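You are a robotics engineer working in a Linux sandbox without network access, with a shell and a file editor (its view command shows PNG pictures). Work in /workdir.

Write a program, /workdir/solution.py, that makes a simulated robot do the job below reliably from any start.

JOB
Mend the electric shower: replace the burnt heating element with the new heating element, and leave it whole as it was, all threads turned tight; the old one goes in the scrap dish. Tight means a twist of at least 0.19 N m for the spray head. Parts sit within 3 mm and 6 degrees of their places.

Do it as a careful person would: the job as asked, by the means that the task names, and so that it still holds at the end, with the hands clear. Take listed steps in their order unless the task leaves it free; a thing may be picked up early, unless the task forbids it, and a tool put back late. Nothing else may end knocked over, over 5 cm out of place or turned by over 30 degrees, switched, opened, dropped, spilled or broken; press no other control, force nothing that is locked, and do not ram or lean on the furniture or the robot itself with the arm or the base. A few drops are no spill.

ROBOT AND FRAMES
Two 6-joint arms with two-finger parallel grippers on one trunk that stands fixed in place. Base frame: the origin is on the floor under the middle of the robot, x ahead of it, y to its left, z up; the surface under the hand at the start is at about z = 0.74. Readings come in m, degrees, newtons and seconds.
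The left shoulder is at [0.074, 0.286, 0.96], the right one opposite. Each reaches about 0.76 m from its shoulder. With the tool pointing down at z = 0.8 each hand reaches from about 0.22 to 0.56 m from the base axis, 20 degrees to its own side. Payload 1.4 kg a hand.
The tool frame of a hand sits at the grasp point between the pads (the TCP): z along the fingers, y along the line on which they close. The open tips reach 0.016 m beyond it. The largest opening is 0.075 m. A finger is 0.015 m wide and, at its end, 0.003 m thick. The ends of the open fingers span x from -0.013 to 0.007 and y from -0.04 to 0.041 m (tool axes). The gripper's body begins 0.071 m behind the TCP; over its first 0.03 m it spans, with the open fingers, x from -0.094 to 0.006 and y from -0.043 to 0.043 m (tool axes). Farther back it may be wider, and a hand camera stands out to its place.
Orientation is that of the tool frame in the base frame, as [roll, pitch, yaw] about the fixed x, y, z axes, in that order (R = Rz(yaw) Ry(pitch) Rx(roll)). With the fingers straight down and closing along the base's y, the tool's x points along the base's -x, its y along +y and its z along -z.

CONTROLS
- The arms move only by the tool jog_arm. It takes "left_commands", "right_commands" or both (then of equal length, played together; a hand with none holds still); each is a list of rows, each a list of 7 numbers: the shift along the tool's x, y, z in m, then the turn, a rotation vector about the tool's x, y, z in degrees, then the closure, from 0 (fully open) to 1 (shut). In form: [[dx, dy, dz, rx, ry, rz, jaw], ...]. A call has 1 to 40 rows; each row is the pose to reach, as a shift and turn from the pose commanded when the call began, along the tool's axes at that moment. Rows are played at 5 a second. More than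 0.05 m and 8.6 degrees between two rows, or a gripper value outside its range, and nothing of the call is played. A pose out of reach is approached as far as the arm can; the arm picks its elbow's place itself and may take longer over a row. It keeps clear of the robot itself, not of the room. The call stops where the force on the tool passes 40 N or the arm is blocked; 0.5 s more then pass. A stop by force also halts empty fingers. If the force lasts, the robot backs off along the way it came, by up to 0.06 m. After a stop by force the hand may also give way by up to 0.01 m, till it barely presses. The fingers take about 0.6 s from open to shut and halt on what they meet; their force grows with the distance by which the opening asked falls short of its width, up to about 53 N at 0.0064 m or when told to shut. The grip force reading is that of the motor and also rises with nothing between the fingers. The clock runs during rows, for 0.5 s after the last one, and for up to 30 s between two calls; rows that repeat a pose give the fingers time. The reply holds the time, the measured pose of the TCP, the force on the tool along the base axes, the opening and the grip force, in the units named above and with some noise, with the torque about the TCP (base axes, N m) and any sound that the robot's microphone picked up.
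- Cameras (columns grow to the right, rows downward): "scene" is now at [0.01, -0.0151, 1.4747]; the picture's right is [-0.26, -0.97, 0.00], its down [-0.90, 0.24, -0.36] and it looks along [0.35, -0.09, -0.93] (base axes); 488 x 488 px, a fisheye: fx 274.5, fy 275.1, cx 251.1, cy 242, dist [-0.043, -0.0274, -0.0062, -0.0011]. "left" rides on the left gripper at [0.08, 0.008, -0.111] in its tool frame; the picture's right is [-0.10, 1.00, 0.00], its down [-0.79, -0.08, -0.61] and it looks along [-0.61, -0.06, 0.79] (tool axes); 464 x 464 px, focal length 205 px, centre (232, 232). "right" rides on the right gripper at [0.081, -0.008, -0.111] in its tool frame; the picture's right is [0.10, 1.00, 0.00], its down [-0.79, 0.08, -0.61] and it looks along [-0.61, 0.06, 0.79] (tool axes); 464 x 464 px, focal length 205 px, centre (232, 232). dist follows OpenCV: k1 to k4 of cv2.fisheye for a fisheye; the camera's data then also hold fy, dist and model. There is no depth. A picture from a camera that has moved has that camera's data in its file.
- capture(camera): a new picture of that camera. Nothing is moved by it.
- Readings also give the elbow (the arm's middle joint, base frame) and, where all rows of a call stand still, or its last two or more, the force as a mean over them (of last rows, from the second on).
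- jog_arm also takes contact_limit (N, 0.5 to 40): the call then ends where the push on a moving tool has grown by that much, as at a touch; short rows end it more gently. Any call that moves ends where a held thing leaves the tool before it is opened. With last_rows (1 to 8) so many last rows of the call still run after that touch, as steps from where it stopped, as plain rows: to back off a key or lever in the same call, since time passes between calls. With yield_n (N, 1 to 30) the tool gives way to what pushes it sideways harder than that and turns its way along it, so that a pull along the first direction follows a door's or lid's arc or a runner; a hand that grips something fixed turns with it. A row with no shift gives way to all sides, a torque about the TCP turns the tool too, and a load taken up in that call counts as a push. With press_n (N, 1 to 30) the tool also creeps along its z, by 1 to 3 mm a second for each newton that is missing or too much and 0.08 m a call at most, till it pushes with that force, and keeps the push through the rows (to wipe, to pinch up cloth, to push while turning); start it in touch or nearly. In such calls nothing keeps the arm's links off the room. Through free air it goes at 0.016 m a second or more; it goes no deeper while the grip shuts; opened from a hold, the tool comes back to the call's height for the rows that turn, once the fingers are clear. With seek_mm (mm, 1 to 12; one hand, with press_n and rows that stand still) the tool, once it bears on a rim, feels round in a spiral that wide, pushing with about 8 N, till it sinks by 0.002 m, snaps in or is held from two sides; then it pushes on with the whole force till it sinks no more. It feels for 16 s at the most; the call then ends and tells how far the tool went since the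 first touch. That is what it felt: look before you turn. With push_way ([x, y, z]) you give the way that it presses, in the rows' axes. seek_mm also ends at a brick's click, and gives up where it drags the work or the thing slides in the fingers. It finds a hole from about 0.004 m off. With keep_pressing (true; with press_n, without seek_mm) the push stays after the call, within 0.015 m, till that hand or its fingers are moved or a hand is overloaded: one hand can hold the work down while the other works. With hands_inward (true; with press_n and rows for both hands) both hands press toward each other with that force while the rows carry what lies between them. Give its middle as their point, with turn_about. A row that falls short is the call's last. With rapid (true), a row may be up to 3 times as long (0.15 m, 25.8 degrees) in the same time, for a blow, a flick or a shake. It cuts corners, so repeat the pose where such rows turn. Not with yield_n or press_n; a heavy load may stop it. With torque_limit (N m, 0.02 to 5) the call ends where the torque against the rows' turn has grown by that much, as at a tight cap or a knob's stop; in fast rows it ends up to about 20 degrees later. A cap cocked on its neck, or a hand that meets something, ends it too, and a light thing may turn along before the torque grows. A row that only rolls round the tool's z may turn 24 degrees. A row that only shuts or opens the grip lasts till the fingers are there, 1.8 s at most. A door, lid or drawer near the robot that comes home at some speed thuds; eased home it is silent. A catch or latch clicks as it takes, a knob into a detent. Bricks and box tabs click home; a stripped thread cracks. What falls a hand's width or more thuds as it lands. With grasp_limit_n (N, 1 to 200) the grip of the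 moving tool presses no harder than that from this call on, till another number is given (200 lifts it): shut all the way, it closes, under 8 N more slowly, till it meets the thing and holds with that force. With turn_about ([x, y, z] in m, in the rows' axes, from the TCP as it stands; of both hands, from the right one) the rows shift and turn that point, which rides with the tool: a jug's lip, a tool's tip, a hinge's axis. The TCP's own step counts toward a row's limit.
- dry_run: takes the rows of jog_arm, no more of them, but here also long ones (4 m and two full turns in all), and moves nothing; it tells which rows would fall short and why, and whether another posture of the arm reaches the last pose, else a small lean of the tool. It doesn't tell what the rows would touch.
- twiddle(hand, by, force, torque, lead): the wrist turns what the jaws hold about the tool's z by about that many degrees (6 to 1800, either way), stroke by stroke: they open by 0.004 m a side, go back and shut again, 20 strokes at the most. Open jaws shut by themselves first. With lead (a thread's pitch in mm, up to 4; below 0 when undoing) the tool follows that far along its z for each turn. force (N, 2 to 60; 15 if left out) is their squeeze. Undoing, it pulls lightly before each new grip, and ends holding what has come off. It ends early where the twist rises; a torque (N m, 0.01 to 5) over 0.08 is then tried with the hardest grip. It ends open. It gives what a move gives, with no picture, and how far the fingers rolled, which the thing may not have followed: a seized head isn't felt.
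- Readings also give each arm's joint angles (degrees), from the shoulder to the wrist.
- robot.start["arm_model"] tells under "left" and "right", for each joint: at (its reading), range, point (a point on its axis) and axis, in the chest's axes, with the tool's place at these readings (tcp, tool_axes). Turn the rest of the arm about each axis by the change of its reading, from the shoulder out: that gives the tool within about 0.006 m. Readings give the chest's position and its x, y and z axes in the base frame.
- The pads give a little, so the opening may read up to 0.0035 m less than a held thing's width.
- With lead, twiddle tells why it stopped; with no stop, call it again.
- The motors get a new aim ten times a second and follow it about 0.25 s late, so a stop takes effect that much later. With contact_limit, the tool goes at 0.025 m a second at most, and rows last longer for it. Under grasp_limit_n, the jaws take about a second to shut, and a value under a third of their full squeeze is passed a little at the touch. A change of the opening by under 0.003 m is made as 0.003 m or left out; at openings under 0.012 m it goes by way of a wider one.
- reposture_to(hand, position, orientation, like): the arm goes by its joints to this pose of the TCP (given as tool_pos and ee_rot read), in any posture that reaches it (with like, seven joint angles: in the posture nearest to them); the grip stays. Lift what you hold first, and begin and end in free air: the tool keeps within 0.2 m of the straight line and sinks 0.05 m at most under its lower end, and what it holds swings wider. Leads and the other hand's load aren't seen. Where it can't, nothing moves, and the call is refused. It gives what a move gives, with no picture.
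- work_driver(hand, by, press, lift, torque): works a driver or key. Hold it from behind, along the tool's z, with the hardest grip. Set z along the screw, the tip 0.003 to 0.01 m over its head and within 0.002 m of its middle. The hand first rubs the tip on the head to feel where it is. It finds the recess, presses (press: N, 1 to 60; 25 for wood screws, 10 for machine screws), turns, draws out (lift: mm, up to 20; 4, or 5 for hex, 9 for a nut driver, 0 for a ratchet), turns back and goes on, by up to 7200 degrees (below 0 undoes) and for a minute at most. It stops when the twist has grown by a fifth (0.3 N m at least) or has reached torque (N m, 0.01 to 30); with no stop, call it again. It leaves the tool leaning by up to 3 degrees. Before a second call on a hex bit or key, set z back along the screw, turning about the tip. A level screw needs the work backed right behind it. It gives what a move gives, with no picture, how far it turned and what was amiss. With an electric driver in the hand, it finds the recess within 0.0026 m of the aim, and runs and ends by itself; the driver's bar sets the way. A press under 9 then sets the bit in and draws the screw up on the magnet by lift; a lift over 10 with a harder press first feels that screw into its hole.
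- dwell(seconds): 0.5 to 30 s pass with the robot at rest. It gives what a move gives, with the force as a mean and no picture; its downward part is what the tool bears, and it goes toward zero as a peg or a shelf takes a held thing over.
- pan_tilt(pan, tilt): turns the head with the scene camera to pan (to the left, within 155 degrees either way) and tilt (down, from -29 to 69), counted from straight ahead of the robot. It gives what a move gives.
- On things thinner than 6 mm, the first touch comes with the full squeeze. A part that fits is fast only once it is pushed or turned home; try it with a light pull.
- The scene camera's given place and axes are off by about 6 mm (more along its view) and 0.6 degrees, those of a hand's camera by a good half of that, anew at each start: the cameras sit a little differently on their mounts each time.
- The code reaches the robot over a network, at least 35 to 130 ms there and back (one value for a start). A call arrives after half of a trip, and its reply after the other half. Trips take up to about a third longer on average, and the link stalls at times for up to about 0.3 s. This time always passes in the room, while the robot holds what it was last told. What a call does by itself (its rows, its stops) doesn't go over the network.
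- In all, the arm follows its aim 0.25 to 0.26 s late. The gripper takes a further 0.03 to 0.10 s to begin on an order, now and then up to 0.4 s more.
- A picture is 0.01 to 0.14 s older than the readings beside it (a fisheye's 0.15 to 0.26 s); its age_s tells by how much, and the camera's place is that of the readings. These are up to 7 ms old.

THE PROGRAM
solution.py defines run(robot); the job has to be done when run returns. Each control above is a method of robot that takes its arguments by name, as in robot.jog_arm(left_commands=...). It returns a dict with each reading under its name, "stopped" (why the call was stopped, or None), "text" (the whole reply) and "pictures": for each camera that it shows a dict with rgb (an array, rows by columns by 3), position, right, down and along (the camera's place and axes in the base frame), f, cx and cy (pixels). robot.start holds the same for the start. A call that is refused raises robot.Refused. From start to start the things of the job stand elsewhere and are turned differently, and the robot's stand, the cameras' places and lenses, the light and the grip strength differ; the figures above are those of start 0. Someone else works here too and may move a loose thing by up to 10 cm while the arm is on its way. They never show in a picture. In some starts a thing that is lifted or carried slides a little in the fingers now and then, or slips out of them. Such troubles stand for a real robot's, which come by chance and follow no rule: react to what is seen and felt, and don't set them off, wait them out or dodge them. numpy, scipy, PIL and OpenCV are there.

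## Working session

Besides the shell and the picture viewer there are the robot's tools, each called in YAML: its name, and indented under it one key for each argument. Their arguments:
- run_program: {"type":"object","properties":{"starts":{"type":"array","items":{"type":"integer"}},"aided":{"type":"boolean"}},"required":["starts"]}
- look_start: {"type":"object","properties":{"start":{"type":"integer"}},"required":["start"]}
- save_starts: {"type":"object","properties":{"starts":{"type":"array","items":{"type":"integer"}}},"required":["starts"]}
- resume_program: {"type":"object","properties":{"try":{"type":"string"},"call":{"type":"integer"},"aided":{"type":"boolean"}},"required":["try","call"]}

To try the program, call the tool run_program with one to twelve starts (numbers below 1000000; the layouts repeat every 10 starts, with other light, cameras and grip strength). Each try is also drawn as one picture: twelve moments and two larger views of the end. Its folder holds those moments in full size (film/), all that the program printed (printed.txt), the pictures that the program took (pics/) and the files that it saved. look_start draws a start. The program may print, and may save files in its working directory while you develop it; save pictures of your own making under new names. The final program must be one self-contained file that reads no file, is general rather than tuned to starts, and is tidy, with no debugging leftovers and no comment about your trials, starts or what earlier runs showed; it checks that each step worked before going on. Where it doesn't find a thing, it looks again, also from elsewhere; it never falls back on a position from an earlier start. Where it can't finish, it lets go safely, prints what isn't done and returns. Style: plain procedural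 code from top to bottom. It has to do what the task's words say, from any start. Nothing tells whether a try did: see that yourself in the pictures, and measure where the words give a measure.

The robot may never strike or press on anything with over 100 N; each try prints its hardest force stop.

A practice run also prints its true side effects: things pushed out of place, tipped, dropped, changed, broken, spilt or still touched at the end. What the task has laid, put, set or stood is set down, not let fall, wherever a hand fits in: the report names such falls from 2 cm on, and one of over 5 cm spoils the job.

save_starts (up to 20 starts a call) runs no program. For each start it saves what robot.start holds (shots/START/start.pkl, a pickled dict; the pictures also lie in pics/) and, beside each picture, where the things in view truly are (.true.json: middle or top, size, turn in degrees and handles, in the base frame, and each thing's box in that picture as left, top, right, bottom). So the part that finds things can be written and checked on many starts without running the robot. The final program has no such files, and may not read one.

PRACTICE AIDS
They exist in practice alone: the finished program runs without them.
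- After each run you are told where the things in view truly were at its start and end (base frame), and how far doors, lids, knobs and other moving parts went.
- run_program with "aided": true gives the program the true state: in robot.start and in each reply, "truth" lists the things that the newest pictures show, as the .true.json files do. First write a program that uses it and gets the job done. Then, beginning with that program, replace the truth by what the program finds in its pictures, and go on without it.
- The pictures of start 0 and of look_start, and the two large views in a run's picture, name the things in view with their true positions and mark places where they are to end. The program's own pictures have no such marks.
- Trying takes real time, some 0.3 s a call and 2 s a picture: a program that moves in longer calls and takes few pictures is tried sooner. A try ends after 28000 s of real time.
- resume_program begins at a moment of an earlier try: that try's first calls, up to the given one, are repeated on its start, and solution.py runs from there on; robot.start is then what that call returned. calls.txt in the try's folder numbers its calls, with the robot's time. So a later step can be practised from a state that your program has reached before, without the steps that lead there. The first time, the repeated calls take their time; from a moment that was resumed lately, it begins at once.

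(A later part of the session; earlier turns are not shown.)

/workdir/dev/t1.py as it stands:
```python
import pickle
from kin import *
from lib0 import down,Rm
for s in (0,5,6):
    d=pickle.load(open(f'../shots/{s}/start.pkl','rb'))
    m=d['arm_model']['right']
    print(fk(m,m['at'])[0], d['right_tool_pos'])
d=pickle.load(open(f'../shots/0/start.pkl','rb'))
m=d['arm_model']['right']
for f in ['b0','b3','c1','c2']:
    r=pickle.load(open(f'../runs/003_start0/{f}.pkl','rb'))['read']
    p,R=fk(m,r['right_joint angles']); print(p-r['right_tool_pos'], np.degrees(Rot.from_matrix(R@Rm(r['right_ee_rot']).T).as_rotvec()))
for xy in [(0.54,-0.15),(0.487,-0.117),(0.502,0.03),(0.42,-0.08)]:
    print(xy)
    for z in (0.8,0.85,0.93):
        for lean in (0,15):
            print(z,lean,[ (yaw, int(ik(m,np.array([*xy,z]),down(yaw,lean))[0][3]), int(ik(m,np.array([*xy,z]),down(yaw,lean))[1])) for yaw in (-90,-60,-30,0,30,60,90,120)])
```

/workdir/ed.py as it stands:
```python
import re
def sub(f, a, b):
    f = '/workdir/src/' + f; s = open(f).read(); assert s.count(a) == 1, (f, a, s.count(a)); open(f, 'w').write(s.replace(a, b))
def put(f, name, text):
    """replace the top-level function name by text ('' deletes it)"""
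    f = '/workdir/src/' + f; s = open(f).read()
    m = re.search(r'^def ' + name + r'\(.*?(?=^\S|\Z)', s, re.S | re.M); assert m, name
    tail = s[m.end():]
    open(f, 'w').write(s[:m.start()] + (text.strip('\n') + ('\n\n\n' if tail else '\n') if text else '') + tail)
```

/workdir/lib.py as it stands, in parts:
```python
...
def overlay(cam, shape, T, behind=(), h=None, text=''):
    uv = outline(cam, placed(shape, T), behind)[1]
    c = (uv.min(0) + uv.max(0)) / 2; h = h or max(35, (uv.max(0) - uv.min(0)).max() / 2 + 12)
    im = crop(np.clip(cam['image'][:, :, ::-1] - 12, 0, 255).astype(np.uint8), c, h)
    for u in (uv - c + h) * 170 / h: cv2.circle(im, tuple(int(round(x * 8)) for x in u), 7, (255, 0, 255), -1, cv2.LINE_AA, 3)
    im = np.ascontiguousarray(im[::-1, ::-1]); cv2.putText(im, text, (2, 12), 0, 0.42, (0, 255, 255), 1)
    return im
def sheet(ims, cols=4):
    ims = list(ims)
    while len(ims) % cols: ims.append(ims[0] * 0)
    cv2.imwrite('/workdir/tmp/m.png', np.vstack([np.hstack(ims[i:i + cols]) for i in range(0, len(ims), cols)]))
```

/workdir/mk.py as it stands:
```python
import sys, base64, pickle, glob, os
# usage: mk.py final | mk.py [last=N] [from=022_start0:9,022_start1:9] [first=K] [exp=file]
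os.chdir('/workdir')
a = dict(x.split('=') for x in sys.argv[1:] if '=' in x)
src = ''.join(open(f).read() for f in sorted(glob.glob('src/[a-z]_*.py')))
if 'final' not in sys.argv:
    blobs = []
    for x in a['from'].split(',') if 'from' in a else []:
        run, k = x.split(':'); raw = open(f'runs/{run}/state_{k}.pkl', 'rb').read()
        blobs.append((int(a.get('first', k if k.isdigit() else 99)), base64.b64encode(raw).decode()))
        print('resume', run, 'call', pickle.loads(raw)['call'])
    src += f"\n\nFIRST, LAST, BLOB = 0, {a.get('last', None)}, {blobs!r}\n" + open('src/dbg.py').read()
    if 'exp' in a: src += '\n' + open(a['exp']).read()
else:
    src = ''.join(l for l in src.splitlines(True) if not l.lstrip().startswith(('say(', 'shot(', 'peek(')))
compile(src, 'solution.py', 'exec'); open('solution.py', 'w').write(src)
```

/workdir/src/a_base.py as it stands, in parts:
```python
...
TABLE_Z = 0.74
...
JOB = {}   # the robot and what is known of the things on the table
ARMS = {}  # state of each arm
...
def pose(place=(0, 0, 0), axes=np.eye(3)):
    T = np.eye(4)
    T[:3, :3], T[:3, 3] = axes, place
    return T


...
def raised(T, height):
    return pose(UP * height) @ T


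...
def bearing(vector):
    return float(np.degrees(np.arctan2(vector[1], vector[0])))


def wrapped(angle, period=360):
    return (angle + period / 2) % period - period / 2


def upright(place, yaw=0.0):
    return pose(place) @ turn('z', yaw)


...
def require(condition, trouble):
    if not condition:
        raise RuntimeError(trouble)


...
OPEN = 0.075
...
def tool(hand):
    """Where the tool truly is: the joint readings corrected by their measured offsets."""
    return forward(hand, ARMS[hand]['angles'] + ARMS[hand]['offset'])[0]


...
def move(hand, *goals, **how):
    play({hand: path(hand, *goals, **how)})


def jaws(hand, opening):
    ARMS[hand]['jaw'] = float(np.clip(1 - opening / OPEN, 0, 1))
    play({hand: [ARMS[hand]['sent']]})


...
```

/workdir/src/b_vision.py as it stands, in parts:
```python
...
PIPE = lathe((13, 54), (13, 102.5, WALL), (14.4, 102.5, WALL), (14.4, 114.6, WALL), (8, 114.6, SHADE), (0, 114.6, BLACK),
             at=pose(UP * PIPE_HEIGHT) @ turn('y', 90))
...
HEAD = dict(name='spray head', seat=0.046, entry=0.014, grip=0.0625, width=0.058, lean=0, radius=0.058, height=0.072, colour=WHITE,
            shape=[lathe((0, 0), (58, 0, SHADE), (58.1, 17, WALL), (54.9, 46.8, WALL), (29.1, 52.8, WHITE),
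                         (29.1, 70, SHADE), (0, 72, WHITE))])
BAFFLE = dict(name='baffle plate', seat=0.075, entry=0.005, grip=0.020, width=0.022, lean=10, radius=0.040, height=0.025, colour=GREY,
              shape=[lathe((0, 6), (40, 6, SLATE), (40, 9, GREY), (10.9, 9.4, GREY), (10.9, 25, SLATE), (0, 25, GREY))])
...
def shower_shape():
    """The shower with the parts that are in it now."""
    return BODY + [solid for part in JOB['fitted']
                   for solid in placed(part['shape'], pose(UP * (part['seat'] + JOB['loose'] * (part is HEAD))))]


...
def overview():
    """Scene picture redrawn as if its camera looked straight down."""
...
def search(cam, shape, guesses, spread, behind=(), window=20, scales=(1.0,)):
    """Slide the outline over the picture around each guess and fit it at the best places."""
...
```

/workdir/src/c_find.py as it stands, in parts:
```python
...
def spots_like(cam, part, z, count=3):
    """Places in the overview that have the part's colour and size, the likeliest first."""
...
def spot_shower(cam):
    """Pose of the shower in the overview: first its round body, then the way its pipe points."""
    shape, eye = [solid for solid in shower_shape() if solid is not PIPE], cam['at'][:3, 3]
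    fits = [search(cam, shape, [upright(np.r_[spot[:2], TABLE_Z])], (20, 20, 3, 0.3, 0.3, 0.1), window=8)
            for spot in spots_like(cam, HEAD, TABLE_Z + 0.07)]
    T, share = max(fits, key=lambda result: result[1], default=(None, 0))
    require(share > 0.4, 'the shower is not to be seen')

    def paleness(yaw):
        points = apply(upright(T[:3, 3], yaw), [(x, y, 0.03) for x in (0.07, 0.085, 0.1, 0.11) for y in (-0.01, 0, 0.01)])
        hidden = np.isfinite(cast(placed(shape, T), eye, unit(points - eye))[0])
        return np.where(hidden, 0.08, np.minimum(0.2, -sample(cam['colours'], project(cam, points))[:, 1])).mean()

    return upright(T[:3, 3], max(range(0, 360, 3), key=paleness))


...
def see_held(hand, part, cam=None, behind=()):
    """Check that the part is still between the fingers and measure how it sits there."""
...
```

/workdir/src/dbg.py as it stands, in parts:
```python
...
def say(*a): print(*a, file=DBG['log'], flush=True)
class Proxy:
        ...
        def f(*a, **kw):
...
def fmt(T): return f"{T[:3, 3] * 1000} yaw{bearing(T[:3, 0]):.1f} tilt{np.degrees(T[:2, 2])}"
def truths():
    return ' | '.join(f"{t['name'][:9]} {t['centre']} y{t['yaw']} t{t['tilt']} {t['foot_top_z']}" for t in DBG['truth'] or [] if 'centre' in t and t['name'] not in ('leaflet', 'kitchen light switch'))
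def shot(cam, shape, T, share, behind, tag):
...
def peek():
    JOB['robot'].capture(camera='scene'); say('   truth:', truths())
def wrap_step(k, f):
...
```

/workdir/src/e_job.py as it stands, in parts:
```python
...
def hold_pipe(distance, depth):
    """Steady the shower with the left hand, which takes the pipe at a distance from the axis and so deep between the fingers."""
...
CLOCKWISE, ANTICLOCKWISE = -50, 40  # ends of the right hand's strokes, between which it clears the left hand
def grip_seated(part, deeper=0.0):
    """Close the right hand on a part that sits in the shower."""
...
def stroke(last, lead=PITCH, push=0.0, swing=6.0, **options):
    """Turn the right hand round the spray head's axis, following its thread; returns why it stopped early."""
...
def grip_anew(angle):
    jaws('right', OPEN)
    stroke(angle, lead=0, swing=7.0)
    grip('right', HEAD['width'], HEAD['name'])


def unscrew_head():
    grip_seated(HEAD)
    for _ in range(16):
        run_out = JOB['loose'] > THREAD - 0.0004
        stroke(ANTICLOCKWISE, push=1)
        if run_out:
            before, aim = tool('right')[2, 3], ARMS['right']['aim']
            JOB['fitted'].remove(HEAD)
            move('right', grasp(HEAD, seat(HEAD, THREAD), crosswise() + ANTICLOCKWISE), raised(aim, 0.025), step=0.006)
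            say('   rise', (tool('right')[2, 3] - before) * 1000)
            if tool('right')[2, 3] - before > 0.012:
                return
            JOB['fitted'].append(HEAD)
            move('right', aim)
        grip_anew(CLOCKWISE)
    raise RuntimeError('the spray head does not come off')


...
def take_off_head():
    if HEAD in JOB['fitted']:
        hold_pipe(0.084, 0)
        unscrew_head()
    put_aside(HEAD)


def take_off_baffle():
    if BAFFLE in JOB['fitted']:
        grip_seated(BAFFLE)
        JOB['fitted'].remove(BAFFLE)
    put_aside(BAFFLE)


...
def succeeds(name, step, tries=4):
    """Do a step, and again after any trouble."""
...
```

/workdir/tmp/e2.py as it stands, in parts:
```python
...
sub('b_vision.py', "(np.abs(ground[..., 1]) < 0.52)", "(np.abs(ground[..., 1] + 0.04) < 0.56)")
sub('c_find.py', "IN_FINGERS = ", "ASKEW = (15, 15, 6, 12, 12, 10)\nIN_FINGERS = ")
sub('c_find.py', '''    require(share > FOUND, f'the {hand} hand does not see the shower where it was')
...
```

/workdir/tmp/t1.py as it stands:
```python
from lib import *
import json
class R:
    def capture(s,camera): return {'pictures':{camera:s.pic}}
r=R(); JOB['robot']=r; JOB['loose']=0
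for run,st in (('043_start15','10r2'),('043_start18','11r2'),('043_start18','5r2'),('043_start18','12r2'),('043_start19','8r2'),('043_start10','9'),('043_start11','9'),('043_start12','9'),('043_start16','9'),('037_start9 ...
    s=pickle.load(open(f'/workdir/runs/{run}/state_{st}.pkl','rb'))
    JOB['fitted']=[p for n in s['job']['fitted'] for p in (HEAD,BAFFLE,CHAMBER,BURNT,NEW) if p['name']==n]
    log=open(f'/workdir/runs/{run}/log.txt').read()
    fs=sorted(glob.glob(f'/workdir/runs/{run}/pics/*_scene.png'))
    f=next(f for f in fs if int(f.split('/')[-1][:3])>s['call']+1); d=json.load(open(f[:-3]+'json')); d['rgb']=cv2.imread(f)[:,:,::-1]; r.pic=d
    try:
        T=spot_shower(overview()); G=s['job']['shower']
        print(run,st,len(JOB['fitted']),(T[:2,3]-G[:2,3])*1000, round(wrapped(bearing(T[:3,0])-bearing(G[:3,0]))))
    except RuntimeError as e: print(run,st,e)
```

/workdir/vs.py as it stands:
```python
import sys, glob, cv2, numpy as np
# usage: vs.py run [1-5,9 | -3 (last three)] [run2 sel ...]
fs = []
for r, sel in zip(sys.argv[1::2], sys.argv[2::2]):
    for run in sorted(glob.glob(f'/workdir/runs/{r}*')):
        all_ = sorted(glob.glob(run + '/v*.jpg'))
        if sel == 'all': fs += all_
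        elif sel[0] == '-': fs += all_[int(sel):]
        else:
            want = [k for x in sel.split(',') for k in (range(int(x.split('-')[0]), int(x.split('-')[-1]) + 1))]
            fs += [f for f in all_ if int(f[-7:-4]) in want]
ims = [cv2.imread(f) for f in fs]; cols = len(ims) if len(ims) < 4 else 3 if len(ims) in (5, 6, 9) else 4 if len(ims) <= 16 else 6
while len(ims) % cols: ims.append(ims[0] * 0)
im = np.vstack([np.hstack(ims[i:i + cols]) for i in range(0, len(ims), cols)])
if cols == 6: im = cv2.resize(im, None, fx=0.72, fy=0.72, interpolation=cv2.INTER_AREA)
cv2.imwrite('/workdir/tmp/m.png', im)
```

```bash
cd /workdir && python3 - <<'E'
s=open('/workdir/tmp/t1.py').read()
a=s.index("    try:")
s=s[:a]+'''    cam=overview(); G=s['job']['shower']
    shape=[x for x in shower_shape() if x is not PIPE]
    out=[]
    for spot in spots_like(cam, dict(colour=(0.1,-0.24,0),radius=0.058), TABLE_Z+0.06, 4):
        T,sh=search(cam, shape, [upright(np.r_[spot[:2], TABLE_Z])], (20, 20, 3, 0.3, 0.3, 0.1), window=10)
        out.append(f"{(spot[:2]-G[:2,3])*1000} {(T[:2,3]-G[:2,3])*1000} {sh:.2f}")
    print(run,st,len(JOB['fitted']),' | '.join(out)); ims.append(overlay(cam,shape,G,h=50))
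sheet(ims)
'''
open('/workdir/tmp/t1.py','w').write(s.replace("r=R();","ims=[]; r=R();"))
E
python3 - < tmp/t1.py
```

```text
043_start15 10r2 1 [ -90.9 -216.2] [ -76.3 -226.4] 0.24 | [-21.8  21.3] [-4.2 -1.9] 0.49 | [-103.9 -360.8] [-102. -355.] 0.07 | [293.4  10.5] [311.4 -15.2] 0.10
043_start18 11r2 2 [ -40.  -200.1] [ -30.9 -213.5] 0.38 | [  -1.2 -301.6] [  15.7 -303.1] 0.11 | [ 156.4 -465.6] [ 110.7 -504.3] 0.08 | [-210.6 -465.6] [-250.2 -484.1] 0.11
043_start18 5r2 2 [ -45.2 -197. ] [ -38.3 -210.4] 0.39 | [ -58.2 -339.5] [ -86.7 -324.2] 0.10 | [ 155.5 -462.5] [  98.  -503.5] 0.11 | [-217.9 -462.5] [-255.3 -489.2] 0.09
043_start18 12r2 3 [ -41.  -199.7] [ -20.3 -221.1] 0.24 | [28.  16.1] [20.9  7. ] 0.64 | [ 172.7 -465.3] [ 133.6 -504.5] 0.14 | [-211.6 -465.3] [-257.  -415.6] 0.16
043_start19 8r2 0 [-226.7 -331.2] [-256.3 -348.3] 0.10 | [246.  -87.3] [246.4 -71.6] 0.08 | [ 200.7 -177.9] [ 150.4 -230.4] 0.08 | [-4.4 27.1] [12.9  4.3] 0.29
043_start10 9 0 [-220.4 -336.3] [-238.2 -344.3] 0.09 | [ 187.7 -198.1] [ 207.4 -255.6] 0.07 | [228.7 -96.6] [224.5 -82.3] 0.09 | [ -60.6 -213.2] [ -54.7 -232.8] 0.20
043_start11 9 0 [-225.  -338.3] [-246.5 -346.4] 0.09 | [ -63.1 -208.8] [ -63.2 -218.8] 0.25 | [ 198.2 -206.6] [ 178.  -251.5] 0.08 | [-2.6 26.6] [12.6  3.6] 0.35
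043_start12 9 0 [-215.  -342.1] [-228.6 -347.5] 0.11 | [216.7 -89.5] [215.6 -78.3] 0.08 | [ 175.7 -199.6] [ 198.5 -258.3] 0.06 | [ -55.3 -216.9] [ -51.6 -227.8] 0.26
043_start16 9 0 [-209.9 -351.1] [-235.9 -347.6] 0.10 | [ -63.1 -219.4] [ -65.7 -224.3] 0.27 | [217.6 -96.4] [ 172.9 -108. ] 0.12 | [ 172.2 -223.7] [ 190.3 -282.6] 0.07
037_start9 4r2 3 [ -57.8 -211.1] [ -50.4 -215.8] 0.30 | [30.7 17.7] [22.1  5.7] 0.53 | [281.1 -75.1] [285.1 -87.4] 0.08 | [-230.4  512. ] [-273.6  498.1] 0.14
037_start9 11r2 2 [ -49.5 -213.1] [ -43.8 -222.3] 0.36 | [ -73.2 -353.4] [ -68.2 -353.1] 0.10 | [289.4 -79.3] [ 278.1 -104.5] 0.10 | [-2. 74.] [29.8 33.2] 0.18
```

View /workdir/tmp/m.png

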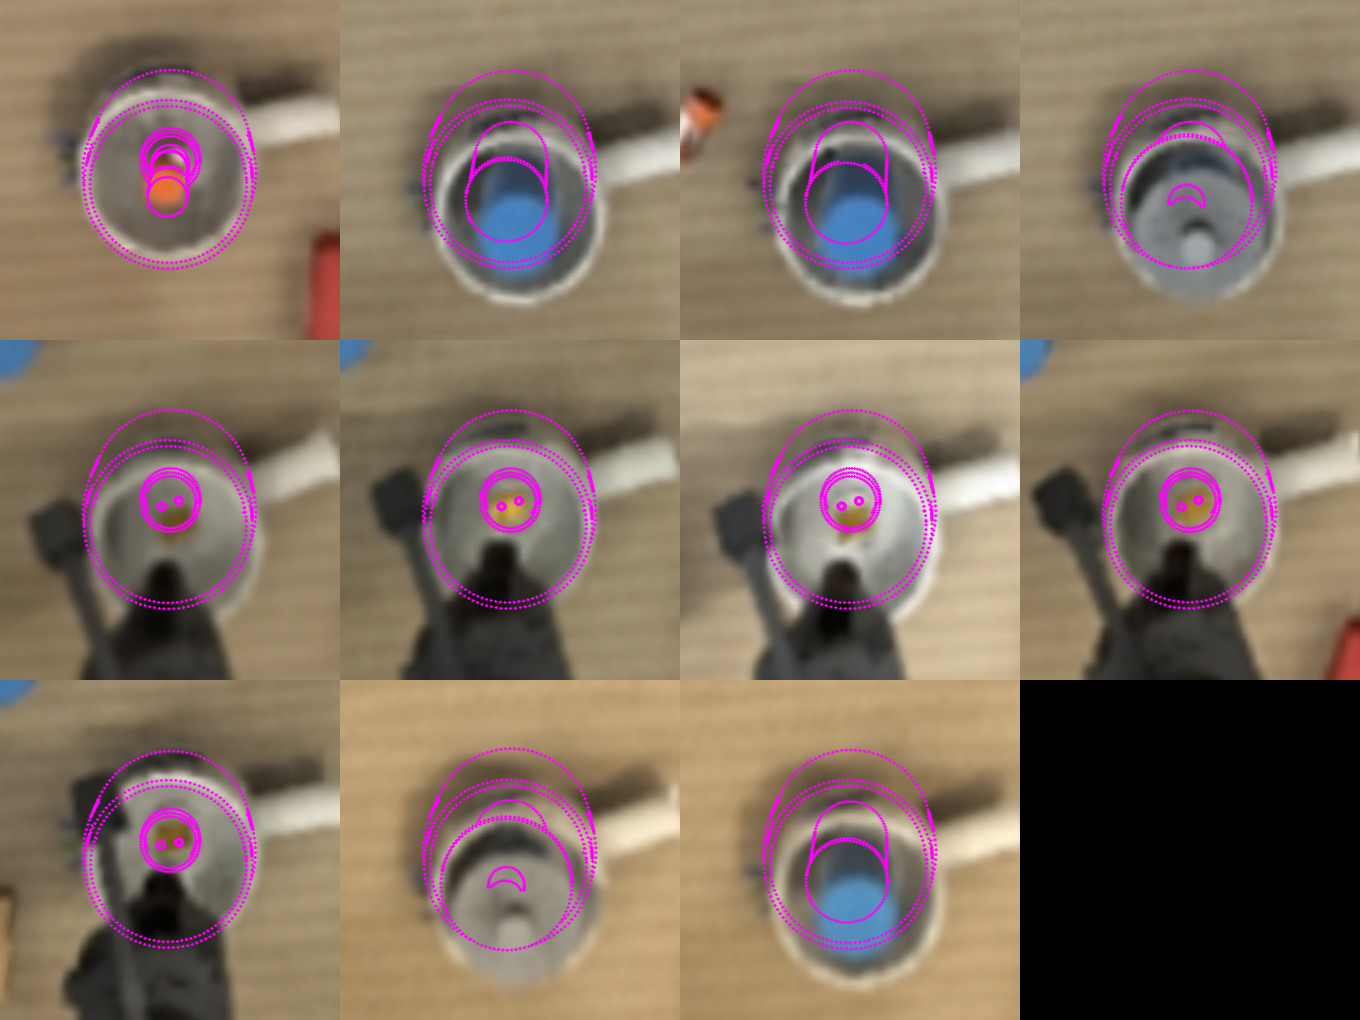

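```bash
cd /workdir && python3 - <<'E'
from ed import *
sub('c_find.py','''    fits = [search(cam, shape, [upright(np.r_[spot[:2], TABLE_Z])], (20, 20, 3, 0.3, 0.3, 0.1), window=8)
            for spot in spots_like(cam, HEAD, TABLE_Z + 0.07)]
''','''    spots = [(spot, 8) for spot in spots_like(cam, HEAD, TABLE_Z + 0.07) if HEAD in JOB['fitted']]
    spots += [(JOB['shower'][:3, 3], 30)] if 'shower' in JOB else []
    fits = [search(cam, shape, [upright(np.r_[spot[:2], TABLE_Z])], (20, 20, 3, 0.3, 0.3, 0.1), window=window)
            for spot, window in spots]
''')
s=open('/workdir/tmp/t1.py').read()
a=s.index("    cam=overview(); G=")
s=s[:a]+'''    cam=overview(); G=s['job']['shower']; out=[]
    for d in ((0.1,0),(0,0.1),(-0.07,-0.07),(0,-0.1)):
        JOB['shower']=pose((*d,0))@G
        try:
            T=spot_shower(cam); out.append(f"{(T[:2,3]-G[:2,3])*1000} {wrapped(bearing(T[:3,0])-bearing(G[:3,0])):.0f}")
        except RuntimeError as e: out.append('no')
    print(run,st,len(JOB['fitted']),' | '.join(out))
'''
s=s.replace(">s['call']+1)",">s['call'])")
open('/workdir/tmp/t1.py','w').write(s)
E
python3 - < tmp/t1.py
```

```text
043_start15 10r2 1 [-3.5 -1.9] -0 | [-4.1 -1.9] -0 | [-4.4 -1.8] -0 | [-4.  -1.9] -0
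043_start18 11r2 2 [23.8  6.2] -1 | [23.3  6.3] -1 | [23.1  6.3] -1 | [23.4  6.3] -1
043_start18 5r2 2 [24.7  7.1] -1 | [24.2  7.2] -1 | [23.7  7.4] -1 | [24.2  7.3] -1
043_start18 12r2 3 [21.2  6.9] -1 | [20.9  7. ] -1 | [20.6  7. ] -1 | [20.8  7. ] -1
043_start19 8r2 0 no | no | no | no
043_start10 9 0 no | no | no | no
043_start11 9 0 no | no | no | no
043_start12 9 0 no | no | no | no
043_start16 9 0 no | no | no | no
037_start9 4r2 3 [22.4  5.7] -1 | [22.   5.7] -1 | [21.7  5.7] -1 | [22.1  5.7] -1
037_start9 11r2 2 [24.4  4.9] 0 | [24.1  4.9] 0 | [23.7  4.9] 0 | [24.   4.9] 0
```

```bash
cd /workdir && python3 - <<'E'
s=open('/workdir/tmp/t1.py').read()
s=s.replace("f=next(f for f in fs if int(f.split('/')[-1][:3])>s['call'])","f=fs[3]")
a=s.index("for run,st in"); b=s.index(":\n",a)
s=s[:a]+"for run,st in [(f'043_start{k}','9') for k in (10,11,12,13,16,17)]"+s[b:]
open('/workdir/tmp/t1.py','w').write(s)
E
python3 - < tmp/t1.py
cat > tmp/x5.py <<'E'
def experiment():
    # lift test while the head is still on its thread, then a head dropped askew
    hold_pipe(0.084, 0); grip_seated(HEAD)
    for k in range(10):
        stroke(ANTICLOCKWISE, push=1)
        if k in (2, 5, 7, 8, 9):
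            before, aim = tool('right')[2, 3], ARMS['right']['aim']
            move('right', raised(aim, 0.0), raised(aim, 0.025), step=0.006)
            rise = (tool('right')[2, 3] - before) * 1000
            say('RES', k, JOB['loose'] * 1000, 'rise', rise, JOB['reply']['right_wrist_force']); peek()
            if rise > 15 and k > 7: break
            move('right', aim)
        grip_anew(CLOCKWISE)
    JOB['fitted'].remove(HEAD)
    move('right', pose((-0.018, 0.006, 0.008)) @ ARMS['right']['aim']); jaws('right', OPEN); peek()
    ARMS['right']['width'] = 0; 
    say('RES', succeeds('head', lambda: (see_held('right', HEAD) if ARMS['right']['part'] else None, take_off_head())))
    peek()
    for part, side in ((BAFFLE, (0.015, 0.015, 0.025)),):
        grip_seated(part); JOB['fitted'].remove(part)
        move('right', pose((0, 0, 0.03)) @ ARMS['right']['aim'], pose(side) @ ARMS['right']['aim']); jaws('right', OPEN); peek()
        say('RES', succeeds('baffle', lambda: (see_held('right', part) if ARMS['right']['part'] else None, take_off_baffle())))
        peek()
E
python3 mk.py from=043_start14:4 first=99 exp=tmp/x5.py
```

```text
043_start10 9 0 no | no | no | no
043_start11 9 0 no | no | no | no
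043_start12 9 0 [-10.4  -7.4] -5 | [-10.9  -7.3] -5 | [-11.1  -7.1] -5 | [-10.8  -7.3] -5
043_start13 9 0 [-3.9 -1.4] 4 | [-4.3 -1.4] 4 | [-4.5 -1.4] 4 | [-4.2 -1.4] 4
043_start16 9 0 [-3.4  3.5] 3 | [-3.8  3.5] 3 | [-4.1  3.6] 3 | [-3.8  3.6] 3
043_start17 9 0 no | no | no | no
resume 043_start14 call 36
```

```bash
cd /workdir && python3 - <<'E'
from ed import *
sub('c_find.py',"require(share > 0.4, 'the shower is not to be seen')","require(share > 0.3, 'the shower is not to be seen')")
sub('dbg.py',"say('   truth:', truths())","say('   truth:', truths(True))")
sub('dbg.py',"def truths():","def truths(near=False):")
sub('dbg.py',"not in ('leaflet', 'kitchen light switch'))","not in ('leaflet', 'kitchen light switch') + ('scrap dish', 'card holder') * near)")
E
python3 mk.py from=043_start14:4 first=99 exp=tmp/x5.py
```

```text
resume 043_start14 call 36
```

resume_program:
  try: "043_start14"
  call: 36
  aided: true

```text
start 14: the program ran to its end; ended at 178 s after 75 calls; force stops 0; side effects: none; picture: runs/045_start14/film.png
truly, at the start (base frame, m): electric shower middle [0.518, -0.066, 0.77], turned -108.0 degrees; new heating element middle [0.417, -0.336, 0.752], turned 77.0 degrees; spray head middle [0.513, -0.083, 0.822], turned -108.0 degrees; scrap dish top [0.476, 0.182, 0.744], turned -101.0 degrees; card holder middle [0.51, -0.271, 0.747], turned -104.0 degrees; scrap dish middle [0.476, 0.182, 0.752], turned -101.0 degrees
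truly, at the end (base frame, m): electric shower middle [0.388, -0.028, 0.77], turned -75.0 degrees; new heating element middle [0.417, -0.336, 0.752], turned 77.0 degrees; spray head middle [0.374, -0.037, 0.827], turned -46.0 degrees; scrap dish top [0.476, 0.182, 0.744], turned -101.0 degrees; scrap dish middle [0.476, 0.182, 0.752], turned -101.0 degrees; card holder middle [0.51, -0.271, 0.747], turned -104.0 degrees; leaflet middle [0.817, -0.104, 0.873], turned -92.0 degrees
The shower is mended.
Trouble in the step "head": the spray head has slipped out of the fingers
Traceback (most recent call last):
  File "solution.py", line 915, in pick_up
    T = JOB['places'].pop(part['name']) if part['name'] in JOB['places'] else locate(part)
                                                                              ~~~~~~^^^^^^
  File "solution.py", line 805, in locate
    T = look_there()
  File "solution.py", line 791, in look_on_shower
    return see_loose(cam, part, ways_to_lean(part), window=22)
  File "solution.py", line 745, in see_loose
    first = search(cam, part['shape'], guesses, doubt, behind, window)
TypeError: wrap_fit.<locals>.logged() takes from 4 to 5 positional arguments but 6 were given
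```

```bash
cd /workdir && python3 - <<'E'
from ed import *
sub('c_find.py',"doubt, behind, window)","doubt, behind, window=window)")
E
./lg.sh 045_start14 "^RES|truth" 210 | sed -E 's/new heati[^|]*\|//'; python3 mk.py from=043_start14:4 first=99 exp=tmp/x5.py
```

```text
RES 2 2.4185676143697963 rise 9.690890098898453 [-3.3, -2.6, -8.7]
   truth: electric  [0.39, -0.034, 0.778] y-76.0 t2 [0.745, 0.811] | spray hea [0.394, -0.05, 0.833] y140.0 t2 [0.795, 0.872]
RES 5 5.383831869514055 rise 6.862412318008659 [-3.7, -2.3, -7.5]
   truth: electric  [0.39, -0.032, 0.776] y-75.0 t1 [0.744, 0.808] | spray hea [0.395, -0.048, 0.834] y45.0 t1 [0.796, 0.871]
RES 7 7.3647783516703 rise 7.847485152693401 [-2.4, -1.4, -9.2]
   truth: electric  [0.391, -0.032, 0.776] y-75.0 t1 [0.744, 0.809] | spray hea [0.395, -0.048, 0.836] y-139.0 t1 [0.798, 0.874]
RES 8 8.0 rise 18.0211874131222 [0.1, -1.7, -1.3]
   truth: electric  [0.388, -0.028, 0.77] y-75.0 t0 [0.74, 0.801] | spray hea [0.394, -0.043, 0.848] y-50.0 t0 [0.812, 0.885]
   truth: electric  [0.388, -0.028, 0.77] y-75.0 t0 [0.74, 0.801] | spray hea [0.374, -0.037, 0.827] y-46.0 t23 [0.764, 0.89]
resume 043_start14 call 36
```

```bash
cd /workdir && sed -i 's/before > 0.012:/before > 0.013:/' src/e_job.py && sed -i 's/if k in (2, 5, 7, 8, 9)/if k in (8, 9)/; s/^    JOB\[.fitted.\].remove(HEAD)/&; checkpoint("off")/' tmp/x5.py && python3 mk.py from=043_start14:4 first=99 exp=tmp/x5.py
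```

```text
resume 043_start14 call 36
```

resume_program:
  try: "043_start14"
  call: 36
  aided: true

```text
start 14: the program ran to its end; ended at 266 s after 152 calls; force stops 0; side effects: none; picture: runs/046_start14/film.png
truly, at the start (base frame, m): electric shower middle [0.518, -0.066, 0.77], turned -108.0 degrees; new heating element middle [0.417, -0.336, 0.752], turned 77.0 degrees; spray head middle [0.513, -0.083, 0.822], turned -108.0 degrees; scrap dish top [0.476, 0.182, 0.744], turned -101.0 degrees; card holder middle [0.51, -0.271, 0.747], turned -104.0 degrees; scrap dish middle [0.476, 0.182, 0.752], turned -101.0 degrees
truly, at the end (base frame, m): electric shower middle [0.389, -0.029, 0.77], turned -75.0 degrees; baffle plate middle [0.414, -0.023, 0.824], turned -70.0 degrees; new heating element middle [0.417, -0.336, 0.752], turned 77.0 degrees; heating chamber middle [0.393, -0.046, 0.793], turned -75.0 degrees; spray head middle [0.325, -0.259, 0.776], turned -78.0 degrees; scrap dish top [0.476, 0.182, 0.744], turned -101.0 degrees; scrap dish middle [0.476, 0.182, 0.752], turned -101.0 degrees; card holder middle [0.51, -0.271, 0.747], turned -104.0 degrees; leaflet middle [0.817, -0.104, 0.873], turned -92.0 degrees
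truly, parts that move: kitchen light switch slides from 0 (shut) to 4 (open) mm: -0 at the start, -0 to -0 on the way, -0 at the end
The shower is mended.
Trouble in the step "head": the spray head has slipped out of the fingers
Trouble in the step "baffle": the baffle plate has slipped out of the fingers
Trouble in the step "baffle": the baffle plate is not to be found
Trouble in the step "baffle": the baffle plate is not to be found
Trouble in the step "baffle": the baffle plate is not to be found
```

```bash
cd /workdir && awk '/^== off/,0' runs/046_start14/log.txt | grep -E "^RES|truth|^v|TROUB|lean" | sed -E 's/new heati[^|]*\|//' | cut -c1-230; python3 vs.py 046_start14 -12
```

```text
   truth: electric  [0.389, -0.028, 0.77] y-75.0 t0 [0.74, 0.801] | spray hea [0.373, -0.038, 0.826] y-52.0 t24 [0.761, 0.892]
TROUBLE head the spray head has slipped out of the fingers
v4 locate/look_on_shower/see_loose share 0.58 [375.2 -39.3 794.5] yaw-179.3 tilt[-20.6   5.5]
v5 locate/look_on_shower/see_loose share 0.58 [375.1 -39.4 794.5] yaw-179.3 tilt[-20.6   5.5]
v6 fetch/pick_up/see_loose share 0.66 [374.1 -39.7 795.7] yaw-179.5 tilt[-20.2   4.7]
v7 fetch/pick_up/see_loose share 0.66 [374.1 -39.6 795.7] yaw-179.5 tilt[-20.2   4.6]
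v8 fetch/pick_up/see_held share 0.52 [373.5 -43.7 821.9] yaw-178.9 tilt[-20.7   5.7]
   lean -0.455535443972978 64.2773412525818
v9 park/set_down/see_held share 0.75 [ 310.8 -256.   755. ] yaw151.4 tilt[-0.6  2.6]
RES True
   truth: electric  [0.389, -0.029, 0.77] y-75.0 t0 [0.74, 0.8] | baffle pl [0.393, -0.046, 0.828] y-74.0 t0 [0.815, 0.84] |  heating c [0.394, -0.046, 0.793] y-75.0 t0 [0.765, 0.821] | spray hea [0.325, -0.259, 0.776] y-78.0 t0 [
v10 experiment/grip_seated/see_shower share 0.76 [381.9 -42.1 740.8] yaw105.5 tilt[-0.4  0.2]
   truth: electric  [0.389, -0.029, 0.77] y-75.0 t0 [0.74, 0.8] | baffle pl [0.414, -0.023, 0.824] y-70.0 t36 [0.781, 0.867] | heating c [0.393, -0.046, 0.793] y-75.0 t0 [0.765, 0.821] | spray hea [0.325, -0.259, 0.776] y-78.0 t0 
TROUBLE baffle the baffle plate has slipped out of the fingers
v11 pick_up/locate/look_on_shower share 0.72 [382.7 -42.2 740.4] yaw105.6 tilt[-0.3 -0.5]
v12 locate/look_on_shower/see_loose share 0.36 [366.6 -42.1 819.5] yaw61.2 tilt[18.8 16.7]
v13 locate/look_on_shower/see_loose share 0.38 [363.8 -43.5 822.4] yaw62.4 tilt[24.8 14.2]
v14 pick_up/locate/see_loose share 0.28 [402.9 -12.5 738.7] yaw0.0 tilt[-0.  -0.1]
v15 pick_up/locate/see_loose share 0.30 [402.8 -12.2 737.2] yaw0.0 tilt[-0.1 -0.2]
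v16 pick_up/locate/see_loose share 0.13 [ 319.6 -267.1  740.1] yaw0.0 tilt[-0.1 -0. ]
v17 pick_up/locate/see_loose share 0.15 [ 315.7 -266.8  740. ] yaw0.0 tilt[ 0. -0.]
TROUBLE baffle the baffle plate is not to be found
v18 pick_up/locate/see_loose share 0.12 [ 320.  -265.7  740. ] yaw0.0 tilt[-0. -0.]
v19 pick_up/locate/see_loose share 0.12 [ 313.  -258.1  739.8] yaw-0.0 tilt[-0. -0.]
v20 pick_up/locate/see_loose share 0.29 [ 813.9 -284.2  741.7] yaw-0.0 tilt[-0.  -0.1]
v21 pick_up/locate/see_loose share 0.29 [ 813.9 -284.1  741.7] yaw-0.0 tilt[-0.  -0.2]
v22 pick_up/locate/look_on_shower share 0.72 [382.6 -42.1 740.8] yaw105.6 tilt[-0.4 -0.3]
v23 locate/look_on_shower/see_loose share 0.34 [364.8 -34.6 819.2] yaw0.6 tilt[26.6 -3.2]
v24 locate/look_on_shower/see_loose share 0.34 [373.5 -31.8 804.3] yaw60.6 tilt[14.8 14.9]
TROUBLE baffle the baffle plate is not to be found
v25 pick_up/locate/see_loose share 0.14 [ 328.7 -280.1  740.4] yaw-0.0 tilt[-0. -0.]
v26 pick_up/locate/see_loose share 0.14 [ 314.7 -265.9  739.7] yaw0.0 tilt[ 0. -0.]
v27 pick_up/locate/see_loose share 0.18 [ 747.2 -213.6  740.4] yaw0.0 tilt[0. 0.]
v28 pick_up/locate/see_loose share 0.18 [ 747.4 -213.5  740.2] yaw-0.0 tilt[0.1 0. ]
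v29 pick_up/locate/look_on_shower share 0.72 [382.  -41.8 740.5] yaw105.7 tilt[-0.2 -0.4]
v30 locate/look_on_shower/see_loose share 0.33 [366.2 -33.8 818.3] yaw1.5 tilt[36.6 -6. ]
v31 locate/look_on_shower/see_loose share 0.35 [376.5 -37.4 813.1] yaw0.3 tilt[35.7 -1.3]
TROUBLE baffle the baffle plate is not to be found
RES False
   truth: electric  [0.389, -0.029, 0.77] y-75.0 t0 [0.74, 0.8] | baffle pl [0.414, -0.023, 0.824] y-70.0 t36 [0.781, 0.867] |  heating c [0.393, -0.046, 0.793] y-75.0 t0 [0.765, 0.821] | spray hea [0.325, -0.259, 0.776] y-78.0 t0
```

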